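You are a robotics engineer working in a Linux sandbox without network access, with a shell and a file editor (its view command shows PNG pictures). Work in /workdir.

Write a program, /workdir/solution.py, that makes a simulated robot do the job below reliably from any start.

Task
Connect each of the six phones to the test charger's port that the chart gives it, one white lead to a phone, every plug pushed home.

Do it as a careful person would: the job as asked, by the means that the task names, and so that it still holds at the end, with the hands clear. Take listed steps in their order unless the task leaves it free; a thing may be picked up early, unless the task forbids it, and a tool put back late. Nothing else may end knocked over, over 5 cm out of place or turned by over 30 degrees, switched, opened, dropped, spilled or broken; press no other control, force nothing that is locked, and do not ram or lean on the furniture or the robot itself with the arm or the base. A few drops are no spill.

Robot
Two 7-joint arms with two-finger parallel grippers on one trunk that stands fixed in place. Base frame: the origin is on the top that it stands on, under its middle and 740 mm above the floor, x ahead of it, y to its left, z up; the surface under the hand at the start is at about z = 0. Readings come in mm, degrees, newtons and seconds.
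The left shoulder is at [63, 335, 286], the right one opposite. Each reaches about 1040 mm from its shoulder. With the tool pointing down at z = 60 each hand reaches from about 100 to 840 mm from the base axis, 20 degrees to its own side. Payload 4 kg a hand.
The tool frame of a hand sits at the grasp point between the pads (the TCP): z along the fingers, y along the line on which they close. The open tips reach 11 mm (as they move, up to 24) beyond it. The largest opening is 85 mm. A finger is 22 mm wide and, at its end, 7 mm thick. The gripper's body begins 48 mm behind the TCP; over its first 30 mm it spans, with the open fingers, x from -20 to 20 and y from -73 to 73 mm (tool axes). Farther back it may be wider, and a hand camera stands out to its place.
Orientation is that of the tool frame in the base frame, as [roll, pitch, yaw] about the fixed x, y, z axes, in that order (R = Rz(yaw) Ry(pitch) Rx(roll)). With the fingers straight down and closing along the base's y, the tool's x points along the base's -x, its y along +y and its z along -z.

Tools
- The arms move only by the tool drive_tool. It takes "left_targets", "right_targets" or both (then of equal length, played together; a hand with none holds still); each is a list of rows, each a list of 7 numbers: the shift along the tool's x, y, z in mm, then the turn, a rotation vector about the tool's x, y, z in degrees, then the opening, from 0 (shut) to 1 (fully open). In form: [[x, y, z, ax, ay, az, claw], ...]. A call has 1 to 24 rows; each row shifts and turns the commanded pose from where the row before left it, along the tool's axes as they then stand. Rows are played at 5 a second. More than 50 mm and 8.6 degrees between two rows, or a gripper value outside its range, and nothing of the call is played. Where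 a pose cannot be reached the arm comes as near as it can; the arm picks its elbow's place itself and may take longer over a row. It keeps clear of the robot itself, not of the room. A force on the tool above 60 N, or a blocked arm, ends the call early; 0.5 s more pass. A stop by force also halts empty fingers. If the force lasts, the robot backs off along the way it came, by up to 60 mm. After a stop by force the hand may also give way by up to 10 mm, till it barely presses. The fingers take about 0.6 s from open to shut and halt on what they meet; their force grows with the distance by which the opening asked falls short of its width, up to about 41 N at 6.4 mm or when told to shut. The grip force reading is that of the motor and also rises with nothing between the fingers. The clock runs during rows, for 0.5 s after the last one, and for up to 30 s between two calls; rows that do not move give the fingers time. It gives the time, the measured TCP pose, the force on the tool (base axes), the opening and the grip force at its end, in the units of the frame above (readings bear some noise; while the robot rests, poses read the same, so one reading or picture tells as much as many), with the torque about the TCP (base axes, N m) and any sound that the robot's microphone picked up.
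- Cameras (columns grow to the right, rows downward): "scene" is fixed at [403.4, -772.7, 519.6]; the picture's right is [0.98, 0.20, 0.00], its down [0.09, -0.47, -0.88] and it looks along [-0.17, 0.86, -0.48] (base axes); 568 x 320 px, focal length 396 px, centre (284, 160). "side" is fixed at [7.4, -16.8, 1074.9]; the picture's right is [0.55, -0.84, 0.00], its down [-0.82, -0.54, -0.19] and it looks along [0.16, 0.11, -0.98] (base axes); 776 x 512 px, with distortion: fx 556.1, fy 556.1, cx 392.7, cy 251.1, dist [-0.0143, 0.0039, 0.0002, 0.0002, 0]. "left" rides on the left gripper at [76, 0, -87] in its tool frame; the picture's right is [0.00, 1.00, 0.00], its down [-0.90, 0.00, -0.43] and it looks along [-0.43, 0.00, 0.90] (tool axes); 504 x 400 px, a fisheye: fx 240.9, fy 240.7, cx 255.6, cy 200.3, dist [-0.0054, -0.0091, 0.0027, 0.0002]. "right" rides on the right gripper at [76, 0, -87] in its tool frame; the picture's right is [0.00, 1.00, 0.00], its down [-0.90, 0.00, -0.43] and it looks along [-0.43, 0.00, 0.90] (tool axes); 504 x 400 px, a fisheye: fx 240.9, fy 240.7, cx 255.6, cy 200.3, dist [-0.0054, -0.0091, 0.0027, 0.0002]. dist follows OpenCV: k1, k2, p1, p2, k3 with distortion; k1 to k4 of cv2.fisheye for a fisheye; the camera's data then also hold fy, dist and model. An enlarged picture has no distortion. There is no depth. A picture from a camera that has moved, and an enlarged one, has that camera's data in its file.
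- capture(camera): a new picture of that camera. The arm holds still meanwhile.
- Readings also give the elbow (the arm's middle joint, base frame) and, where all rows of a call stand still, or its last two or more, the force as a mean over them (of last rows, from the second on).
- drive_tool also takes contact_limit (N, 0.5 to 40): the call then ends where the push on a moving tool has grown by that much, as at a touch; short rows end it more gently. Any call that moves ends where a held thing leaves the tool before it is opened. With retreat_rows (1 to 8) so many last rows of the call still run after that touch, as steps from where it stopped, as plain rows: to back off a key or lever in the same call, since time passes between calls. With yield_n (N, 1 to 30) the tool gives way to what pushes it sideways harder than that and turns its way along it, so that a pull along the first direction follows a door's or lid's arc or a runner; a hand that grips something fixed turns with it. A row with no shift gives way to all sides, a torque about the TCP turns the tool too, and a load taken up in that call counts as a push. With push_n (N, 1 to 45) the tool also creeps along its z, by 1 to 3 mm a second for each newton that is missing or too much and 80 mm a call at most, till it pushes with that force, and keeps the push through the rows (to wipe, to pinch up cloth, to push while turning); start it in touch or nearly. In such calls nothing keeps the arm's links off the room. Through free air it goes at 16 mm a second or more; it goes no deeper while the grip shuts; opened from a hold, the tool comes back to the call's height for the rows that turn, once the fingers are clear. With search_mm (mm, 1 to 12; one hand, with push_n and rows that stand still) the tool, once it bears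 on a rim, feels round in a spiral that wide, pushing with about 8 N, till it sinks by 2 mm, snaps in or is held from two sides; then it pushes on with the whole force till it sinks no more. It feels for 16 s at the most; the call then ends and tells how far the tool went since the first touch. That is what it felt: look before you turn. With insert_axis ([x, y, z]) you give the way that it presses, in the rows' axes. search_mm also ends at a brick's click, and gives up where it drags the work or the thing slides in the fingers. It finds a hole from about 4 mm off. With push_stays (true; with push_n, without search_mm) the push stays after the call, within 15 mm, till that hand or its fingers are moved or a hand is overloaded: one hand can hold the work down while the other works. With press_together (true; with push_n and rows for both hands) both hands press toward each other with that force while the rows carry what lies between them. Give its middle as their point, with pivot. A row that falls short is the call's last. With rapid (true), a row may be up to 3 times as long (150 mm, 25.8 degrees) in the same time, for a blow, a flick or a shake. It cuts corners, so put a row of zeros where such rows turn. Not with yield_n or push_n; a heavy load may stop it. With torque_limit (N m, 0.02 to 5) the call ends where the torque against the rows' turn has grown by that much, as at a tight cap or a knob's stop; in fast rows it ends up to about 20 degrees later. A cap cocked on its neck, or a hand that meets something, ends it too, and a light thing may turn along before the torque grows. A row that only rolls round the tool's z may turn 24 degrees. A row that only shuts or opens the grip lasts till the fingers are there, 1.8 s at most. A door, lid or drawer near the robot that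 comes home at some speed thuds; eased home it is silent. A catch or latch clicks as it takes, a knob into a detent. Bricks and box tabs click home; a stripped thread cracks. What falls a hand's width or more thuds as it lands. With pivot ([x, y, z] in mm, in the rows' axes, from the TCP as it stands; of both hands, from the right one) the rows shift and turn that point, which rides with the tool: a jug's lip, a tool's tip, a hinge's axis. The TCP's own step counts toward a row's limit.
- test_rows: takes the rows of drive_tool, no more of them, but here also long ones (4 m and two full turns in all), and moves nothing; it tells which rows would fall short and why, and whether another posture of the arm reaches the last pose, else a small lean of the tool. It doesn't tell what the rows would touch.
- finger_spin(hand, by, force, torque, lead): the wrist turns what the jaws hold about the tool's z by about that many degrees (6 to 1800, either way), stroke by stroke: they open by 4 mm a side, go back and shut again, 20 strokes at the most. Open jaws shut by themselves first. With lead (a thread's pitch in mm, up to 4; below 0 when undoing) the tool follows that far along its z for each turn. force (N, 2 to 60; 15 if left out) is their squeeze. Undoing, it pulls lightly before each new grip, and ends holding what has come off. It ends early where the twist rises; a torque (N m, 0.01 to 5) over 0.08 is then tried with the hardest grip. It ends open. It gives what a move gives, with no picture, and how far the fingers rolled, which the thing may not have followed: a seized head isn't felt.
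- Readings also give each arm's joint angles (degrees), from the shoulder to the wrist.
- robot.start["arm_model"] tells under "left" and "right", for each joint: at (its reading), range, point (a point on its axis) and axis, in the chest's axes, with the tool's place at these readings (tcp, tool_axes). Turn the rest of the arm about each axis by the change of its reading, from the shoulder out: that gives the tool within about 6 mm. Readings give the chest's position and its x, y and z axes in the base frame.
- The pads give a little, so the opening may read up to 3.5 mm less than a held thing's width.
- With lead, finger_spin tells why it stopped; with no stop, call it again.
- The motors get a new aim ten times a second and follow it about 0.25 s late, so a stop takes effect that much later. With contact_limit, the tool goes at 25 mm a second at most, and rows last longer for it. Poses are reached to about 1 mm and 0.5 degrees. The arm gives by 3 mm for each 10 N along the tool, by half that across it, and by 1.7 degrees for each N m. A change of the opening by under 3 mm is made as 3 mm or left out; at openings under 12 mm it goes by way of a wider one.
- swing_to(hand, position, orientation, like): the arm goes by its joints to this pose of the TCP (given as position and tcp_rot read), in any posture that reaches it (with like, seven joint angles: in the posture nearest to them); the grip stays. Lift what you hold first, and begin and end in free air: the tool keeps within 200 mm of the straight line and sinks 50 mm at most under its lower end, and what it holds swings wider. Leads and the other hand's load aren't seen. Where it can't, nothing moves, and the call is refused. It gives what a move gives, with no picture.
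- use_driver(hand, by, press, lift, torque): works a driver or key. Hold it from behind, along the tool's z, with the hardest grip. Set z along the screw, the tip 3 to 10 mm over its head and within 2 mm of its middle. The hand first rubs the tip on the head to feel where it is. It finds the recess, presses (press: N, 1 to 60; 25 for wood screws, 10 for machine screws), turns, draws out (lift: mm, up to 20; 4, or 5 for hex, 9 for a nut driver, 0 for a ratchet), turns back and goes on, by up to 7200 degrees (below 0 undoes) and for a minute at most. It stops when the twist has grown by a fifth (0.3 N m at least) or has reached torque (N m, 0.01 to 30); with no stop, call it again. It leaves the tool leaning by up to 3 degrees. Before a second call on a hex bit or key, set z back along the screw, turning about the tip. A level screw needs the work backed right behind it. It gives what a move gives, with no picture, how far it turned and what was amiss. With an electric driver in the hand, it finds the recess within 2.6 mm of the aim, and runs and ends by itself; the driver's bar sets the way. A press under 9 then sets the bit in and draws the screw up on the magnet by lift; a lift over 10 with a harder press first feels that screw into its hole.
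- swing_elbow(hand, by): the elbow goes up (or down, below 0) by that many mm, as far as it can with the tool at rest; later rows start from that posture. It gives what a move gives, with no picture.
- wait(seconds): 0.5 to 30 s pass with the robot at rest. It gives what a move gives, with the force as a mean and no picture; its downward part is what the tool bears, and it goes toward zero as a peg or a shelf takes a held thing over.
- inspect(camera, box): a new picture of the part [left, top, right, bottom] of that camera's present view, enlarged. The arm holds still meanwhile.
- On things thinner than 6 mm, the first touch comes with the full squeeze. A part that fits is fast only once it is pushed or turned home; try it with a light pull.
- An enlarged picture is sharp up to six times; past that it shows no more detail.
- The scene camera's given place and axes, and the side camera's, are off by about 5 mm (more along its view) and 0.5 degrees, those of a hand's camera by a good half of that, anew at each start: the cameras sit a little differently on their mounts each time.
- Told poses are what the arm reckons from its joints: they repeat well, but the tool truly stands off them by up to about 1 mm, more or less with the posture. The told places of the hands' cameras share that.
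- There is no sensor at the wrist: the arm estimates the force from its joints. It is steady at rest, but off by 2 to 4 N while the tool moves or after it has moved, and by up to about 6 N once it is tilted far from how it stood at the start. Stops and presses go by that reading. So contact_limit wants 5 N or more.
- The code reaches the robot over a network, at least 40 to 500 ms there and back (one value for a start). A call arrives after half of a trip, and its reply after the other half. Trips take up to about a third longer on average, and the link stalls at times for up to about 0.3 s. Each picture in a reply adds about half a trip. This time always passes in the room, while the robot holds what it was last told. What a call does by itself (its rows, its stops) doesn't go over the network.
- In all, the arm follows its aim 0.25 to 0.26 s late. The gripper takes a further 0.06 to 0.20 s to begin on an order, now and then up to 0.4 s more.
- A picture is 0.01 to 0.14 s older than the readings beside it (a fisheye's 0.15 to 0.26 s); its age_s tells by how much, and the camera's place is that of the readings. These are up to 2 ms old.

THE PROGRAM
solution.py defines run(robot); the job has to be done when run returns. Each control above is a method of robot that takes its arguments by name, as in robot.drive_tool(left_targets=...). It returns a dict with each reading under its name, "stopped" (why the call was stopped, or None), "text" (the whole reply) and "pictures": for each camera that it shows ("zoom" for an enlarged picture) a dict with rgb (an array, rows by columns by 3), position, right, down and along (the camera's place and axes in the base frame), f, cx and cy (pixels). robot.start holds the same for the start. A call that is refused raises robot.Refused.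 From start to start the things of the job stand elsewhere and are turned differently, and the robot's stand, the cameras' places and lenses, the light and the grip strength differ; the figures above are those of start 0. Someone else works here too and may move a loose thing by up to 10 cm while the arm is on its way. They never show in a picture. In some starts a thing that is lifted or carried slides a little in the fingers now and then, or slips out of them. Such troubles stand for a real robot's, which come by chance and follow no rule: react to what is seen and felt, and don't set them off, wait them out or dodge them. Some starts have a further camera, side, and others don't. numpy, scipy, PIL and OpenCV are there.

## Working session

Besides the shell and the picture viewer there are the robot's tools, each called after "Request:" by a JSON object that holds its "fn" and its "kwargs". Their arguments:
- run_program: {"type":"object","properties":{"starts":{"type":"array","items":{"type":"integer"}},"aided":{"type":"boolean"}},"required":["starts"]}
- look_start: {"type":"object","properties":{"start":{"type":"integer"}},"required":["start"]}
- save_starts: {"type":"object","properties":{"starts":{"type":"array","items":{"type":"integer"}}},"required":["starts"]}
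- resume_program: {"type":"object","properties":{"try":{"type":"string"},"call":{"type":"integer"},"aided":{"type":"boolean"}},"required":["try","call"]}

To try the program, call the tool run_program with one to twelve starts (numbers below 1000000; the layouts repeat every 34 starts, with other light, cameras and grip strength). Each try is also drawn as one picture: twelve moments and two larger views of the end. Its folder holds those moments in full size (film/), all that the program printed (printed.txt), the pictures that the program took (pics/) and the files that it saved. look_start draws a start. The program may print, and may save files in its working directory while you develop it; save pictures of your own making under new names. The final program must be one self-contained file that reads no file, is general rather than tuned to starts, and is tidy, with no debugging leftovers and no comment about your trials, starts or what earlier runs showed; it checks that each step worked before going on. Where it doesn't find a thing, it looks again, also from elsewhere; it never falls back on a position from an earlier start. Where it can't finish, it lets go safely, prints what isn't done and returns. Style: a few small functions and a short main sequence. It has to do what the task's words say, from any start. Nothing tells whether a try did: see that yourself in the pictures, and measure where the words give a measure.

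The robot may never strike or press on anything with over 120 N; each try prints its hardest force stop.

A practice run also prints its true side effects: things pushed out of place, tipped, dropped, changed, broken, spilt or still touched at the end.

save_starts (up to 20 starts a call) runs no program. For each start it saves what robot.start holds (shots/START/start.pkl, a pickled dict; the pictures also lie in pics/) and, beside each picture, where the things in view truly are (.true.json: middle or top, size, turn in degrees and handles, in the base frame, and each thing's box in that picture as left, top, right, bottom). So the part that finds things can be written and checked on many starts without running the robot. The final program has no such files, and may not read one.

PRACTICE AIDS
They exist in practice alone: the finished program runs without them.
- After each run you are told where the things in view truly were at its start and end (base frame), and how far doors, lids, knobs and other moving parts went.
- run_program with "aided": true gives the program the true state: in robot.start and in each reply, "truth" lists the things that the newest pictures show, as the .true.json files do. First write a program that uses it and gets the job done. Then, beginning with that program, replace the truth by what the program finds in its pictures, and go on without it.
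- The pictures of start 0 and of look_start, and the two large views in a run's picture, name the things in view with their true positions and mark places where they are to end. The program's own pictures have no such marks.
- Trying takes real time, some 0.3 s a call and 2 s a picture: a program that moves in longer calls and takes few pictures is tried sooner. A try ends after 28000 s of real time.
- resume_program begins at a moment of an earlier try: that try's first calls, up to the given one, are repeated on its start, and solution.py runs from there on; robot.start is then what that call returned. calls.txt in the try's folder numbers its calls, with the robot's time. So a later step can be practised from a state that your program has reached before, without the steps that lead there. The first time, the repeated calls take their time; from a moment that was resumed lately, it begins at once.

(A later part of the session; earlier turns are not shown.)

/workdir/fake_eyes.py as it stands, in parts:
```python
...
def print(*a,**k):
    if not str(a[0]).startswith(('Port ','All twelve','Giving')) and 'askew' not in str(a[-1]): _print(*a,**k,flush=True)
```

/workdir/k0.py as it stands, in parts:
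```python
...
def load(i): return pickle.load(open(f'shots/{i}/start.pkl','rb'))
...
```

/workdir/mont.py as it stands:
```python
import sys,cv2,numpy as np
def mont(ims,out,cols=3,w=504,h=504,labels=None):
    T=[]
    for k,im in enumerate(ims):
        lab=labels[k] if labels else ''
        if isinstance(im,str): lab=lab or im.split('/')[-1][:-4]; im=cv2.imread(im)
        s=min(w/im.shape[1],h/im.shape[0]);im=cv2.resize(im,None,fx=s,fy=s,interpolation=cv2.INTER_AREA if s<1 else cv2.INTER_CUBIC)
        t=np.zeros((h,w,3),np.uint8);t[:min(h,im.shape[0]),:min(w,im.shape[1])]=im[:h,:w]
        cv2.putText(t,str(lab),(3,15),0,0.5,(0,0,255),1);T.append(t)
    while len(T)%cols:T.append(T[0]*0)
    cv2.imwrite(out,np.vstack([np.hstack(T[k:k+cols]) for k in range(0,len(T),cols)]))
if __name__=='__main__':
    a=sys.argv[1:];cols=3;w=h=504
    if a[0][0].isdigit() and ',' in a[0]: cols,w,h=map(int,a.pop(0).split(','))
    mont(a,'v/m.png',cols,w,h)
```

Request:
{"fn": "run_program", "kwargs": {"starts": [192,193,194,195,196,197,198,199,200,201,202,203]}}

```text
start 192: the program ran to its end; ended at 1591 s after 617 calls; force stops 0; side effects: none; picture: runs/046_start192/film.png
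truly, at the start (base frame, mm): white charging lead middle [122.0, 441.0, 2.0]; charging lead plug middle [147.0, 333.0, 4.0], turned 24.0 degrees; charging lead plug middle [185.0, 351.0, 4.0], turned 24.0 degrees; white charging lead middle [198.0, 422.0, 2.0]; charging lead plug middle [237.0, 319.0, 4.0], turned 32.0 degrees; charging lead plug middle [273.0, 341.0, 4.0], turned 32.0 degrees; white charging lead middle [356.0, 488.0, 2.0]; charging lead plug middle [369.0, 379.0, 4.0], turned 18.0 degrees; charging lead plug middle [409.0, 391.0, 4.0], turned 18.0 degrees; white charging lead middle [231.0, -91.0, 2.0]; charging lead plug middle [196.0, 13.0, 4.0], turned 8.0 degrees; charging lead plug middle [238.0, 19.0, 4.0], turned 8.0 degrees; white charging lead middle [263.0, -4.0, 2.0]; charging lead plug middle [211.0, 94.0, 4.0], turned -19.0 degrees; charging lead plug middle [250.0, 80.0, 4.0], turned -19.0 degrees; white charging lead middle [356.0, -112.0, 2.0]
truly, at the end (base frame, mm): white charging lead middle [385.0, 355.0, 115.0]; charging lead plug middle [355.0, 241.0, 51.0], turned -78.0 degrees; charging lead plug middle [467.0, 395.0, 159.0], turned 89.0 degrees; white charging lead middle [440.0, 146.0, 148.0]; charging lead plug middle [467.0, 235.0, 159.0], turned 93.0 degrees; charging lead plug middle [370.0, 159.0, 51.0], turned -82.0 degrees; white charging lead middle [422.0, 247.0, 134.0]; charging lead plug middle [467.0, 315.0, 159.0], turned 93.0 degrees; charging lead plug middle [347.0, 282.0, 51.0], turned -79.0 degrees; white charging lead middle [436.0, 65.0, 104.0]; charging lead plug middle [467.0, -5.0, 159.0], turned -93.0 degrees; charging lead plug middle [378.0, 117.0, 51.0], turned 101.0 degrees; white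 charging lead middle [387.0, 126.0, 157.0]; charging lead plug middle [467.0, 75.0, 159.0], turned -92.0 degrees; charging lead plug middle [386.0, 78.0, 52.0], turned 101.0 degrees; white charging lead middle [425.0, 234.0, 139.0]
All twelve plugs snapped home.

start 193: the program ran to its end; ended at 1468 s after 643 calls; force stops 0; side effects: none; picture: runs/046_start193/film.png
truly, at the start (base frame, mm): white charging lead middle [221.0, 196.0, 4.0]; charging lead plug middle [166.0, 105.0, 4.0], turned -25.0 degrees; charging lead plug middle [204.0, 88.0, 4.0], turned -25.0 degrees; white charging lead middle [220.0, 286.0, 2.0]; charging lead plug middle [191.0, 180.0, 4.0], turned -4.0 degrees; charging lead plug middle [233.0, 177.0, 4.0], turned -4.0 degrees; white charging lead middle [321.0, 277.0, 2.0]; charging lead plug middle [327.0, 167.0, 4.0], turned 14.0 degrees; charging lead plug middle [367.0, 177.0, 4.0], turned 14.0 degrees; white charging lead middle [185.0, -176.0, 2.0]; charging lead plug middle [126.0, -82.0, 4.0], turned 21.0 degrees; charging lead plug middle [165.0, -67.0, 4.0], turned 21.0 degrees; white charging lead middle [267.0, -240.0, 2.0]; charging lead plug middle [221.0, -140.0, 4.0], turned 14.0 degrees; charging lead plug middle [262.0, -130.0, 4.0], turned 14.0 degrees; white charging lead middle [367.0, -336.0, 2.0]
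truly, at the end (base frame, mm): white charging lead middle [390.0, 45.0, 105.0]; charging lead plug middle [354.0, -36.0, 51.0], turned -99.0 degrees; charging lead plug middle [467.0, 35.0, 159.0], turned 89.0 degrees; white charging lead middle [396.0, 157.0, 114.0]; charging lead plug middle [368.0, 47.0, 51.0], turned -97.0 degrees; charging lead plug middle [467.0, 195.0, 159.0], turned 90.0 degrees; white charging lead middle [424.0, 157.0, 117.0]; charging lead plug middle [375.0, 88.0, 51.0], turned -98.0 degrees; charging lead plug middle [467.0, 115.0, 159.0], turned 87.0 degrees; white charging lead middle [422.0, -105.0, 138.0]; charging lead plug middle [467.0, -205.0, 159.0], turned -92.0 degrees; charging lead plug middle [347.0, -77.0, 51.0], turned 81.0 degrees; white charging lead middle [409.0, -176.0, 126.0]; charging lead plug middle [340.0, -119.0, 51.0], turned 81.0 degrees; charging lead plug middle [468.0, -125.0, 159.0], turned -87.0 degrees; white charging lead middle [424.0, 33.0, 125.0]
Port 2: the plug did not go home
Port 3: stopped in row 6 (right hand): the held thing left the tool; the commanded pose is now the measured one
All twelve plugs snapped home.

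start 194: the program ran to its end; ended at 1461 s after 598 calls; force stops 0; side effects: none; picture: runs/046_start194/film.png
truly, at the start (base frame, mm): white charging lead middle [221.0, 266.0, 2.0]; charging lead plug middle [194.0, 159.0, 4.0], turned -3.0 degrees; charging lead plug middle [236.0, 157.0, 4.0], turned -3.0 degrees; white charging lead middle [156.0, 150.0, 2.0]; charging lead plug middle [194.0, 47.0, 4.0], turned 31.0 degrees; charging lead plug middle [230.0, 69.0, 4.0], turned 31.0 degrees; white charging lead middle [358.0, 310.0, 2.0]; charging lead plug middle [362.0, 200.0, 4.0], turned 13.0 degrees; charging lead plug middle [403.0, 210.0, 4.0], turned 13.0 degrees; white charging lead middle [164.0, -177.0, 2.0]; charging lead plug middle [135.0, -71.0, 4.0], turned 4.0 degrees; charging lead plug middle [177.0, -68.0, 4.0], turned 4.0 degrees; white charging lead middle [340.0, -331.0, 2.0]; charging lead plug middle [275.0, -242.0, 4.0], turned 25.0 degrees; charging lead plug middle [313.0, -224.0, 4.0], turned 25.0 degrees; white charging lead middle [423.0, -284.0, 4.0]
truly, at the end (base frame, mm): white charging lead middle [383.0, 53.0, 112.0]; charging lead plug middle [347.0, -22.0, 51.0], turned -92.0 degrees; charging lead plug middle [467.0, 35.0, 159.0], turned 88.0 degrees; white charging lead middle [423.0, 94.0, 166.0]; charging lead plug middle [467.0, 195.0, 159.0], turned 93.0 degrees; charging lead plug middle [353.0, 62.0, 51.0], turned -92.0 degrees; white charging lead middle [423.0, 53.0, 125.0]; charging lead plug middle [467.0, 115.0, 159.0], turned 93.0 degrees; charging lead plug middle [355.0, 104.0, 51.0], turned -94.0 degrees; white charging lead middle [420.0, -99.0, 145.0]; charging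 lead plug middle [467.0, -205.0, 159.0], turned -92.0 degrees; charging lead plug middle [345.0, -64.0, 51.0], turned 88.0 degrees; white charging lead middle [401.0, -167.0, 128.0]; charging lead plug middle [342.0, -106.0, 51.0], turned 88.0 degrees; charging lead plug middle [467.0, -125.0, 159.0], turned -87.0 degrees; white charging lead middle [421.0, 36.0, 121.0]
All twelve plugs snapped home.

start 195: the program ran to its end; ended at 1658 s after 652 calls; force stops 0; side effects: none; picture: runs/046_start195/film.png
truly, at the start (base frame, mm): white charging lead middle [81.0, 610.0, 2.0]; charging lead plug middle [92.0, 501.0, 4.0], turned 17.0 degrees; charging lead plug middle [133.0, 513.0, 4.0], turned 17.0 degrees; white charging lead middle [288.0, 578.0, 2.0]; charging lead plug middle [226.0, 487.0, 4.0], turned -23.0 degrees; charging lead plug middle [264.0, 470.0, 4.0], turned -23.0 degrees; white charging lead middle [322.0, 704.0, 3.0]; charging lead plug middle [301.0, 597.0, 4.0], turned 0.0 degrees; charging lead plug middle [343.0, 596.0, 4.0], turned 0.0 degrees; white charging lead middle [222.0, 55.0, 3.0]; charging lead plug middle [202.0, 161.0, 4.0], turned -6.0 degrees; charging lead plug middle [243.0, 157.0, 4.0], turned -6.0 degrees; white charging lead middle [208.0, 173.0, 2.0]; charging lead plug middle [181.0, 280.0, 4.0], turned 3.0 degrees; charging lead plug middle [223.0, 282.0, 4.0], turned 3.0 degrees; white charging lead middle [338.0, 82.0, 2.0]
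truly, at the end (base frame, mm): white charging lead middle [403.0, 460.0, 108.0]; charging lead plug middle [365.0, 382.0, 51.0], turned -104.0 degrees; charging lead plug middle [467.0, 435.0, 159.0], turned 90.0 degrees; white charging lead middle [414.0, 571.0, 106.0]; charging lead plug middle [386.0, 464.0, 51.0], turned -102.0 degrees; charging lead plug middle [467.0, 595.0, 159.0], turned 92.0 degrees; white charging lead middle [438.0, 570.0, 122.0]; charging lead plug middle [397.0, 504.0, 51.0], turned -102.0 degrees; charging lead plug middle [466.0, 515.0, 159.0], turned 88.0 degrees; white charging lead middle [423.0, 339.0, 113.0]; charging lead plug middle [467.0, 275.0, 159.0], turned -92.0 degrees; charging lead plug middle [344.0, 301.0, 51.0], turned 76.0 degrees; white charging lead middle [431.0, 288.0, 118.0]; charging lead plug middle [467.0, 195.0, 159.0], turned -92.0 degrees; charging lead plug middle [355.0, 342.0, 51.0], turned 76.0 degrees; white charging lead middle [429.0, 438.0, 127.0]
Port 2: the hanging plug was not seen
All twelve plugs snapped home.

start 196: the program ran to its end; ended at 1587 s after 646 calls; force stops 0; side effects: none; picture: runs/046_start196/film.png
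truly, at the start (base frame, mm): white charging lead middle [255.0, 316.0, 5.0]; charging lead plug middle [181.0, 236.0, 4.0], turned -32.0 degrees; charging lead plug middle [216.0, 214.0, 4.0], turned -32.0 degrees; white charging lead middle [241.0, 400.0, 2.0]; charging lead plug middle [273.0, 295.0, 4.0], turned 28.0 degrees; charging lead plug middle [310.0, 315.0, 4.0], turned 28.0 degrees; white charging lead middle [401.0, 429.0, 2.0]; charging lead plug middle [374.0, 322.0, 4.0], turned -3.0 degrees; charging lead plug middle [416.0, 320.0, 4.0], turned -3.0 degrees; white charging lead middle [133.0, -174.0, 2.0]; charging lead plug middle [148.0, -65.0, 4.0], turned -19.0 degrees; charging lead plug middle [188.0, -79.0, 4.0], turned -19.0 degrees; white charging lead middle [298.0, -228.0, 3.0]; charging lead plug middle [275.0, -123.0, 4.0], turned 5.0 degrees; charging lead plug middle [312.0, -117.0, 4.0], turned -3.0 degrees; white charging lead middle [346.0, -240.0, 3.0]
truly, at the end (base frame, mm): white charging lead middle [399.0, 149.0, 106.0]; charging lead plug middle [388.0, 68.0, 51.0], turned -84.0 degrees; charging lead plug middle [465.0, 135.0, 159.0], turned 88.0 degrees; white charging lead middle [397.0, 262.0, 111.0]; charging lead plug middle [379.0, 152.0, 51.0], turned -81.0 degrees; charging lead plug middle [467.0, 295.0, 159.0], turned 89.0 degrees; white charging lead middle [438.0, 158.0, 141.0]; charging lead plug middle [467.0, 215.0, 159.0], turned 93.0 degrees; charging lead plug middle [375.0, 194.0, 51.0], turned -84.0 degrees; white charging lead middle [409.0, -73.0, 110.0]; charging lead plug middle [392.0, 27.0, 51.0], turned 96.0 degrees; charging lead plug middle [467.0, -105.0, 159.0], turned -89.0 degrees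; white charging lead middle [437.0, 36.0, 120.0]; charging lead plug middle [396.0, -15.0, 51.0], turned -84.0 degrees; charging lead plug middle [467.0, -25.0, 159.0], turned 87.0 degrees; white charging lead middle [431.0, 37.0, 108.0]
Port 2: stopped in row 4 (right hand): the held thing left the tool; the commanded pose is now the measured one
Port 5: it no longer lies there
All twelve plugs snapped home.

start 197: the program ran to its end; ended at 1365 s after 592 calls; force stops 0; side effects: none; picture: runs/046_start197/film.png
truly, at the start (base frame, mm): white charging lead middle [216.0, 221.0, 3.0]; charging lead plug middle [149.0, 139.0, 4.0], turned -33.0 degrees; charging lead plug middle [184.0, 116.0, 4.0], turned -33.0 degrees; white charging lead middle [244.0, 301.0, 2.0]; charging lead plug middle [224.0, 192.0, 4.0], turned 1.0 degrees; charging lead plug middle [266.0, 193.0, 4.0], turned 1.0 degrees; white charging lead middle [309.0, 319.0, 2.0]; charging lead plug middle [299.0, 210.0, 4.0], turned 6.0 degrees; charging lead plug middle [341.0, 214.0, 4.0], turned 6.0 degrees; white charging lead middle [272.0, -206.0, 2.0]; charging lead plug middle [238.0, -101.0, 4.0], turned 7.0 degrees; charging lead plug middle [280.0, -96.0, 4.0], turned 7.0 degrees; white charging lead middle [333.0, -337.0, 3.0]; charging lead plug middle [279.0, -241.0, 4.0], turned 18.0 degrees; charging lead plug middle [320.0, -227.0, 4.0], turned 18.0 degrees; white charging lead middle [408.0, -346.0, 9.0]
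truly, at the end (base frame, mm): white charging lead middle [407.0, 57.0, 104.0]; charging lead plug middle [382.0, -23.0, 51.0], turned -98.0 degrees; charging lead plug middle [467.0, 35.0, 159.0], turned 87.0 degrees; white charging lead middle [407.0, 167.0, 110.0]; charging lead plug middle [395.0, 61.0, 51.0], turned -96.0 degrees; charging lead plug middle [467.0, 195.0, 159.0], turned 89.0 degrees; white charging lead middle [438.0, 168.0, 124.0]; charging lead plug middle [401.0, 102.0, 51.0], turned -96.0 degrees; charging lead plug middle [469.0, 115.0, 159.0], turned 87.0 degrees; white charging lead middle [437.0, -119.0, 117.0]; charging lead plug middle [467.0, -205.0, 159.0], turned -93.0 degrees; charging lead plug middle [376.0, -64.0, 51.0], turned 82.0 degrees; white charging lead middle [423.0, -171.0, 122.0]; charging lead plug middle [370.0, -106.0, 51.0], turned 82.0 degrees; charging lead plug middle [467.0, -125.0, 159.0], turned -87.0 degrees; white charging lead middle [433.0, 42.0, 135.0]
All twelve plugs snapped home.

start 198: the program ran to its end; ended at 1425 s after 597 calls; force stops 0; side effects: none; picture: runs/046_start198/film.png
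truly, at the start (base frame, mm): white charging lead middle [331.0, 307.0, 5.0]; charging lead plug middle [272.0, 215.0, 4.0], turned -14.0 degrees; charging lead plug middle [313.0, 205.0, 4.0], turned -14.0 degrees; white charging lead middle [195.0, 354.0, 2.0]; charging lead plug middle [149.0, 254.0, 4.0], turned -14.0 degrees; charging lead plug middle [190.0, 244.0, 4.0], turned -14.0 degrees; white charging lead middle [303.0, 381.0, 2.0]; charging lead plug middle [329.0, 275.0, 4.0], turned 25.0 degrees; charging lead plug middle [368.0, 292.0, 4.0], turned 25.0 degrees; white charging lead middle [131.0, -188.0, 2.0]; charging lead plug middle [184.0, -91.0, 4.0], turned -40.0 degrees; charging lead plug middle [216.0, -118.0, 4.0], turned -39.0 degrees; white charging lead middle [252.0, -95.0, 2.0]; charging lead plug middle [197.0, 0.0, 4.0], turned 19.0 degrees; charging lead plug middle [237.0, 14.0, 4.0], turned 19.0 degrees; white charging lead middle [306.0, -195.0, 2.0]
truly, at the end (base frame, mm): white charging lead middle [444.0, 184.0, 153.0]; charging lead plug middle [467.0, 295.0, 159.0], turned 93.0 degrees; charging lead plug middle [377.0, 160.0, 51.0], turned -87.0 degrees; white charging lead middle [405.0, 161.0, 122.0]; charging lead plug middle [380.0, 76.0, 51.0], turned -87.0 degrees; charging lead plug middle [467.0, 135.0, 159.0], turned 87.0 degrees; white charging lead middle [426.0, 268.0, 123.0]; charging lead plug middle [376.0, 202.0, 51.0], turned -86.0 degrees; charging lead plug middle [467.0, 215.0, 159.0], turned 87.0 degrees; white charging lead middle [416.0, 28.0, 130.0]; charging lead plug middle [467.0, -25.0, 159.0], turned -93.0 degrees; charging lead plug middle [382.0, -8.0, 51.0], turned 92.0 degrees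; white charging lead middle [439.0, -26.0, 108.0]; charging lead plug middle [467.0, -105.0, 159.0], turned -92.0 degrees; charging lead plug middle [381.0, 34.0, 51.0], turned 92.0 degrees; white charging lead middle [431.0, 47.0, 105.0]
Port 2: the plug did not go home
All twelve plugs snapped home.

start 199: the program ran to its end; ended at 1772 s after 677 calls; force stops 0; side effects: none; picture: runs/046_start199/film.png
truly, at the start (base frame, mm): white charging lead middle [108.0, 198.0, 2.0]; charging lead plug middle [117.0, 89.0, 4.0], turned 16.0 degrees; charging lead plug middle [158.0, 100.0, 4.0], turned 16.0 degrees; white charging lead middle [277.0, 158.0, 2.0]; charging lead plug middle [227.0, 60.0, 4.0], turned -16.0 degrees; charging lead plug middle [267.0, 49.0, 4.0], turned -16.0 degrees; white charging lead middle [412.0, 297.0, 2.0]; charging lead plug middle [358.0, 201.0, 4.0], turned -18.0 degrees; charging lead plug middle [398.0, 188.0, 4.0], turned -18.0 degrees; white charging lead middle [171.0, -221.0, 5.0]; charging lead plug middle [86.0, -151.0, 4.0], turned 36.0 degrees; charging lead plug middle [120.0, -126.0, 4.0], turned 36.0 degrees; white charging lead middle [185.0, -290.0, 2.0]; charging lead plug middle [165.0, -182.0, 4.0], turned -1.0 degrees; charging lead plug middle [207.0, -182.0, 4.0], turned -1.0 degrees; white charging lead middle [324.0, -296.0, 2.0]
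truly, at the end (base frame, mm): white charging lead middle [382.0, 58.0, 123.0]; charging lead plug middle [352.0, -18.0, 51.0], turned -89.0 degrees; charging lead plug middle [467.0, 35.0, 159.0], turned 87.0 degrees; white charging lead middle [423.0, 95.0, 164.0]; charging lead plug middle [467.0, 195.0, 159.0], turned 93.0 degrees; charging lead plug middle [353.0, 66.0, 51.0], turned -92.0 degrees; white charging lead middle [416.0, 169.0, 122.0]; charging lead plug middle [353.0, 109.0, 51.0], turned -87.0 degrees; charging lead plug middle [467.0, 115.0, 159.0], turned 87.0 degrees; white charging lead middle [386.0, -166.0, 120.0]; charging lead plug middle [352.0, -60.0, 51.0], turned 91.0 degrees; charging lead plug middle [467.0, -205.0, 159.0], turned -88.0 degrees; white charging lead middle [422.0, -58.0, 117.0]; charging lead plug middle [467.0, -125.0, 159.0], turned -92.0 degrees; charging lead plug middle [352.0, -102.0, 51.0], turned 91.0 degrees; white charging lead middle [422.0, 42.0, 128.0]
All twelve plugs snapped home.

start 200: the program ran to its end; ended at 1442 s after 605 calls; force stops 0; side effects: none; picture: runs/046_start200/film.png
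truly, at the start (base frame, mm): white charging lead middle [125.0, 452.0, 2.0]; charging lead plug middle [145.0, 344.0, 4.0], turned 22.0 degrees; charging lead plug middle [184.0, 360.0, 4.0], turned 22.0 degrees; white charging lead middle [257.0, 379.0, 3.0]; charging lead plug middle [199.0, 284.0, 4.0], turned 6.0 degrees; charging lead plug middle [241.0, 288.0, 4.0], turned 6.0 degrees; white charging lead middle [317.0, 525.0, 2.0]; charging lead plug middle [304.0, 416.0, 4.0], turned 4.0 degrees; charging lead plug middle [346.0, 419.0, 4.0], turned 4.0 degrees; white charging lead middle [212.0, -66.0, 2.0]; charging lead plug middle [191.0, 44.0, 4.0], turned 1.0 degrees; charging lead plug middle [233.0, 41.0, 4.0], turned -1.0 degrees; white charging lead middle [267.0, -143.0, 9.0]; charging lead plug middle [275.0, -33.0, 4.0], turned -18.0 degrees; charging lead plug middle [323.0, -47.0, 4.0], turned -22.0 degrees; white charging lead middle [416.0, -108.0, 2.0]
truly, at the end (base frame, mm): white charging lead middle [387.0, 254.0, 129.0]; charging lead plug middle [358.0, 166.0, 51.0], turned -79.0 degrees; charging lead plug middle [467.0, 235.0, 159.0], turned 87.0 degrees; white charging lead middle [421.0, 346.0, 108.0]; charging lead plug middle [345.0, 250.0, 51.0], turned 101.0 degrees; charging lead plug middle [467.0, 395.0, 159.0], turned 92.0 degrees; white charging lead middle [409.0, 360.0, 116.0]; charging lead plug middle [339.0, 291.0, 51.0], turned -81.0 degrees; charging lead plug middle [467.0, 315.0, 159.0], turned 88.0 degrees; white charging lead middle [392.0, 26.0, 118.0]; charging lead plug middle [365.0, 125.0, 51.0], turned 99.0 degrees; charging lead plug middle [467.0, -5.0, 159.0], turned -89.0 degrees; white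 charging lead middle [425.0, 25.0, 124.0]; charging lead plug middle [371.0, 83.0, 51.0], turned 99.0 degrees; charging lead plug middle [467.0, 75.0, 159.0], turned -88.0 degrees; white charging lead middle [421.0, 235.0, 132.0]
All twelve plugs snapped home.

start 201: the program ran to its end; ended at 1516 s after 630 calls; force stops 0; side effects: none; picture: runs/046_start201/film.png
truly, at the start (base frame, mm): white charging lead middle [149.0, 166.0, 2.0]; charging lead plug middle [143.0, 56.0, 4.0], turned 8.0 degrees; charging lead plug middle [184.0, 61.0, 4.0], turned 8.0 degrees; white charging lead middle [214.0, 212.0, 2.0]; charging lead plug middle [238.0, 105.0, 4.0], turned 24.0 degrees; charging lead plug middle [277.0, 122.0, 4.0], turned 24.0 degrees; white charging lead middle [410.0, 323.0, 2.0]; charging lead plug middle [344.0, 235.0, 4.0], turned -26.0 degrees; charging lead plug middle [382.0, 217.0, 4.0], turned -26.0 degrees; white charging lead middle [148.0, -236.0, 2.0]; charging lead plug middle [95.0, -139.0, 4.0], turned 18.0 degrees; charging lead plug middle [135.0, -126.0, 4.0], turned 18.0 degrees; white charging lead middle [282.0, -233.0, 2.0]; charging lead plug middle [202.0, -156.0, 4.0], turned 36.0 degrees; charging lead plug middle [237.0, -133.0, 4.0], turned 34.0 degrees; white charging lead middle [391.0, -327.0, 2.0]
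truly, at the end (base frame, mm): white charging lead middle [401.0, 46.0, 103.0]; charging lead plug middle [383.0, -26.0, 51.0], turned -87.0 degrees; charging lead plug middle [467.0, 35.0, 159.0], turned 88.0 degrees; white charging lead middle [438.0, 93.0, 169.0]; charging lead plug middle [467.0, 195.0, 159.0], turned 93.0 degrees; charging lead plug middle [379.0, 58.0, 51.0], turned -88.0 degrees; white charging lead middle [423.0, 167.0, 124.0]; charging lead plug middle [377.0, 101.0, 51.0], turned -84.0 degrees; charging lead plug middle [469.0, 115.0, 159.0], turned 87.0 degrees; white charging lead middle [419.0, -110.0, 124.0]; charging lead plug middle [467.0, -205.0, 159.0], turned -92.0 degrees; charging lead plug middle [385.0, -67.0, 51.0], turned 93.0 degrees; white charging lead middle [432.0, -173.0, 122.0]; charging lead plug middle [387.0, -110.0, 51.0], turned 93.0 degrees; charging lead plug middle [467.0, -125.0, 159.0], turned -88.0 degrees; white charging lead middle [430.0, 41.0, 130.0]
Port 5: the hanging plug was not seen
All twelve plugs snapped home.

start 202: the program ran to its end; ended at 1500 s after 638 calls; force stops 0; side effects: none; picture: runs/046_start202/film.png
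truly, at the start (base frame, mm): white charging lead middle [95.0, 166.0, 2.0]; charging lead plug middle [141.0, 65.0, 4.0], turned 35.0 degrees; charging lead plug middle [175.0, 90.0, 4.0], turned 35.0 degrees; white charging lead middle [242.0, 218.0, 2.0]; charging lead plug middle [231.0, 109.0, 4.0], turned 6.0 degrees; charging lead plug middle [273.0, 113.0, 4.0], turned 6.0 degrees; white charging lead middle [320.0, 288.0, 2.0]; charging lead plug middle [313.0, 178.0, 4.0], turned 8.0 degrees; charging lead plug middle [355.0, 184.0, 4.0], turned 8.0 degrees; white charging lead middle [220.0, -318.0, 2.0]; charging lead plug middle [207.0, -208.0, 4.0], turned -4.0 degrees; charging lead plug middle [249.0, -211.0, 4.0], turned -4.0 degrees; white charging lead middle [204.0, -216.0, 3.0]; charging lead plug middle [165.0, -113.0, 4.0], turned 10.0 degrees; charging lead plug middle [206.0, -105.0, 4.0], turned 10.0 degrees; white charging lead middle [366.0, -332.0, 2.0]
truly, at the end (base frame, mm): white charging lead middle [405.0, 47.0, 117.0]; charging lead plug middle [370.0, -33.0, 51.0], turned -97.0 degrees; charging lead plug middle [467.0, 35.0, 159.0], turned 88.0 degrees; white charging lead middle [442.0, 92.0, 166.0]; charging lead plug middle [467.0, 195.0, 159.0], turned 93.0 degrees; charging lead plug middle [381.0, 50.0, 51.0], turned -97.0 degrees; white charging lead middle [428.0, 162.0, 120.0]; charging lead plug middle [386.0, 92.0, 51.0], turned -95.0 degrees; charging lead plug middle [467.0, 115.0, 159.0], turned 87.0 degrees; white charging lead middle [425.0, -62.0, 121.0]; charging lead plug middle [467.0, -125.0, 159.0], turned -93.0 degrees; charging lead plug middle [359.0, -117.0, 51.0], turned 84.0 degrees; white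 charging lead middle [392.0, -177.0, 116.0]; charging lead plug middle [365.0, -75.0, 51.0], turned 83.0 degrees; charging lead plug middle [467.0, -205.0, 159.0], turned -89.0 degrees; white charging lead middle [430.0, 40.0, 151.0]
Port 5: the plug did not go home
All twelve plugs snapped home.

start 203: the program ran to its end; ended at 1582 s after 631 calls; force stops 0; side effects: none; picture: runs/046_start203/film.png
truly, at the start (base frame, mm): white charging lead middle [194.0, 292.0, 2.0]; charging lead plug middle [120.0, 211.0, 4.0], turned -31.0 degrees; charging lead plug middle [156.0, 189.0, 4.0], turned -31.0 degrees; white charging lead middle [302.0, 345.0, 2.0]; charging lead plug middle [224.0, 271.0, 4.0], turned -34.0 degrees; charging lead plug middle [255.0, 242.0, 4.0], turned -34.0 degrees; white charging lead middle [385.0, 354.0, 2.0]; charging lead plug middle [336.0, 254.0, 4.0], turned -15.0 degrees; charging lead plug middle [376.0, 247.0, 4.0], turned -13.0 degrees; white charging lead middle [224.0, -184.0, 3.0]; charging lead plug middle [188.0, -80.0, 4.0], turned 9.0 degrees; charging lead plug middle [230.0, -74.0, 4.0], turned 8.0 degrees; white charging lead middle [212.0, -259.0, 3.0]; charging lead plug middle [179.0, -153.0, 4.0], turned 5.0 degrees; charging lead plug middle [221.0, -150.0, 4.0], turned 5.0 degrees; white charging lead middle [260.0, -244.0, 4.0]
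truly, at the end (base frame, mm): white charging lead middle [354.0, 116.0, 108.0]; charging lead plug middle [330.0, 46.0, 51.0], turned -92.0 degrees; charging lead plug middle [417.0, 85.0, 159.0], turned 87.0 degrees; white charging lead middle [388.0, 149.0, 169.0]; charging lead plug middle [417.0, 245.0, 159.0], turned 93.0 degrees; charging lead plug middle [335.0, 129.0, 51.0], turned -93.0 degrees; white charging lead middle [384.0, 112.0, 117.0]; charging lead plug middle [417.0, 165.0, 159.0], turned 93.0 degrees; charging lead plug middle [337.0, 172.0, 51.0], turned -95.0 degrees; white charging lead middle [342.0, -107.0, 119.0]; charging lead plug middle [328.0, 4.0, 51.0], turned 87.0 degrees; charging lead plug middle [417.0, -155.0, 159.0], turned -90.0 degrees; white charging lead middle [387.0, 88.0, 111.0]; charging lead plug middle [417.0, 5.0, 159.0], turned -92.0 degrees; charging lead plug middle [332.0, 88.0, 51.0], turned 89.0 degrees; white charging lead middle [366.0, -112.0, 120.0]
All twelve plugs snapped home.
```

```bash
cd /workdir; ls runs/046_start192 runs/046_start192/film; python3 - <<'E'
import cv2,glob,numpy as np
from mont import mont
fs=[sorted(glob.glob(f'runs/046_start{s}/film/*.png'))[-1] for s in range(192,204)]
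print([cv2.imread(f).shape for f in fs[:4]])
mont(fs,'v/m.png',4,480,320,[f.split('/')[1][-3:] for f in fs])
E
```

```text
runs/046_start192:
calls.txt
film
film.png
pics
printed.txt
solution.py

runs/046_start192/film:
00_0s.png
01_43s.png
02_116s.png
03_174s.png
04_251s.png
05_358s.png
06_562s.png
07_779s.png
08_1022s.png
09_1207s.png
10_1414s.png
11_1591s.png
[(400, 640, 3), (400, 640, 3), (400, 640, 3), (400, 640, 3)]
```

View /workdir/v/m.png

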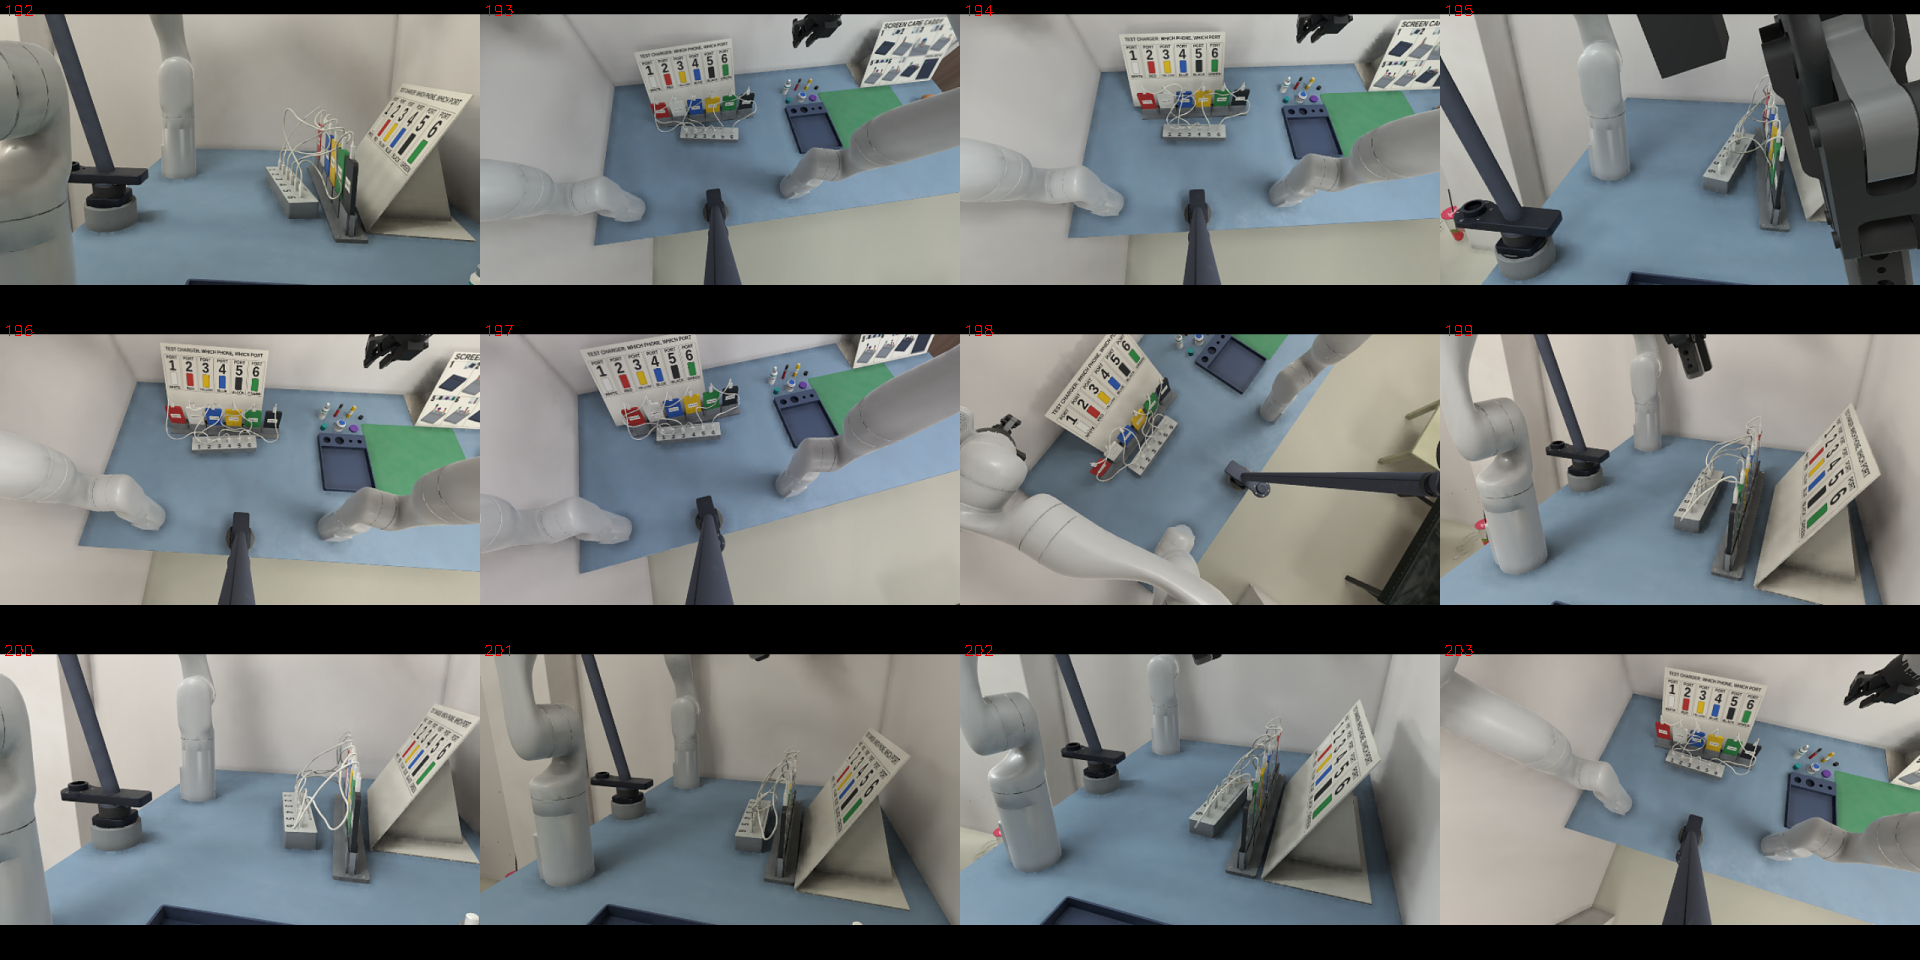

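```bash
cd /workdir && python3 - <<'E'
import glob,json,re
from mont import mont
sel=[];labs=[]
for s in (195,201):
    fs=sorted((f for f in glob.glob(f'runs/046_start{s}/pics/*_zoom.json')),key=lambda f:int(f.split('/')[-1].split('_')[0]))
    F=[json.load(open(f)) for f in fs]
    fl=[round(j['f']) for j in F]
    wide=[i for i,x in enumerate(fl) if x<420]
    print(s,[(fs[i].split('/')[-1],fl[i]) for i in wide], set(fl))
    i=wide[0]
    for k in range(i-2,i+6): sel.append(fs[k][:-4]+'png');labs.append(f'{s} '+fs[k].split('/')[-1])
mont(sel,'v/m.png',4,420,400,labs)
E
```

```text
195 [('001_zoom.json', 356), ('002_zoom.json', 356), ('202_zoom.json', 206), ('205_zoom.json', 206)] {356, 517, 206, 1398, 952}
201 [('001_zoom.json', 356), ('002_zoom.json', 356), ('614_zoom.json', 206), ('617_zoom.json', 206)] {356, 517, 206, 1398, 952}
```

View /workdir/v/m.png

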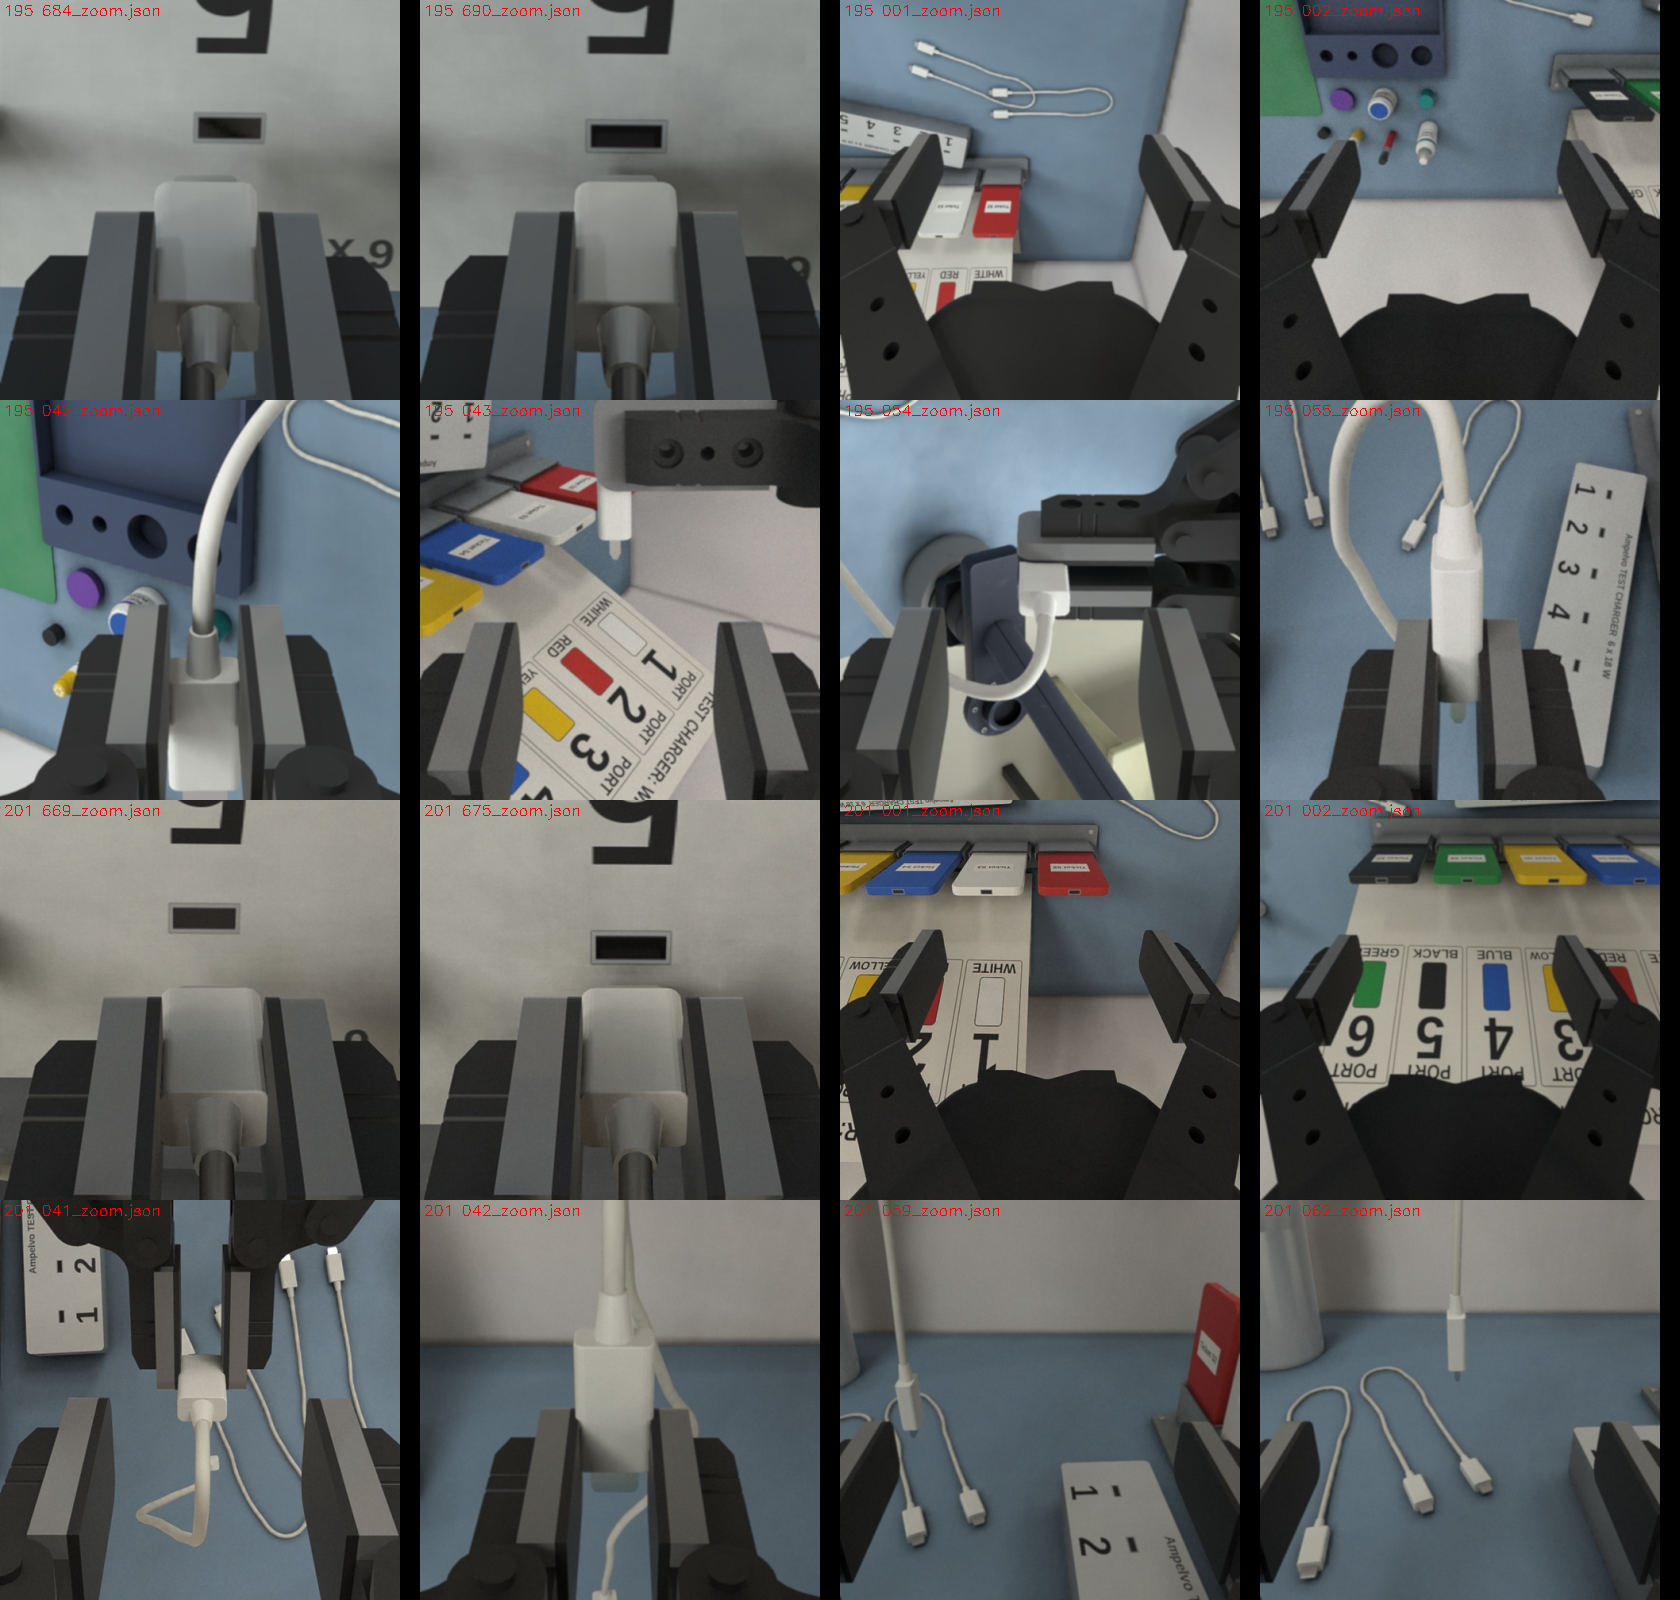

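```bash
cd /workdir && python3 - <<'E'
import glob,json,re
from mont import mont
sel=[];labs=[]
for s in (195,201):
    fs=sorted((f for f in glob.glob(f'runs/046_start{s}/pics/*_zoom.json')),key=lambda f:int(f.split('/')[-1].split('_')[0]))
    fl=[round(json.load(open(f))['f']) for f in fs]
    i=fl.index(206)
    for k in range(i-2,i+4): sel.append(fs[k][:-4]+'png');labs.append(f'{s} '+fs[k].split('/')[-1][:3])
mont(sel,'v/m.png',6,320,320,labs)
E
```

```text
(no output)
```

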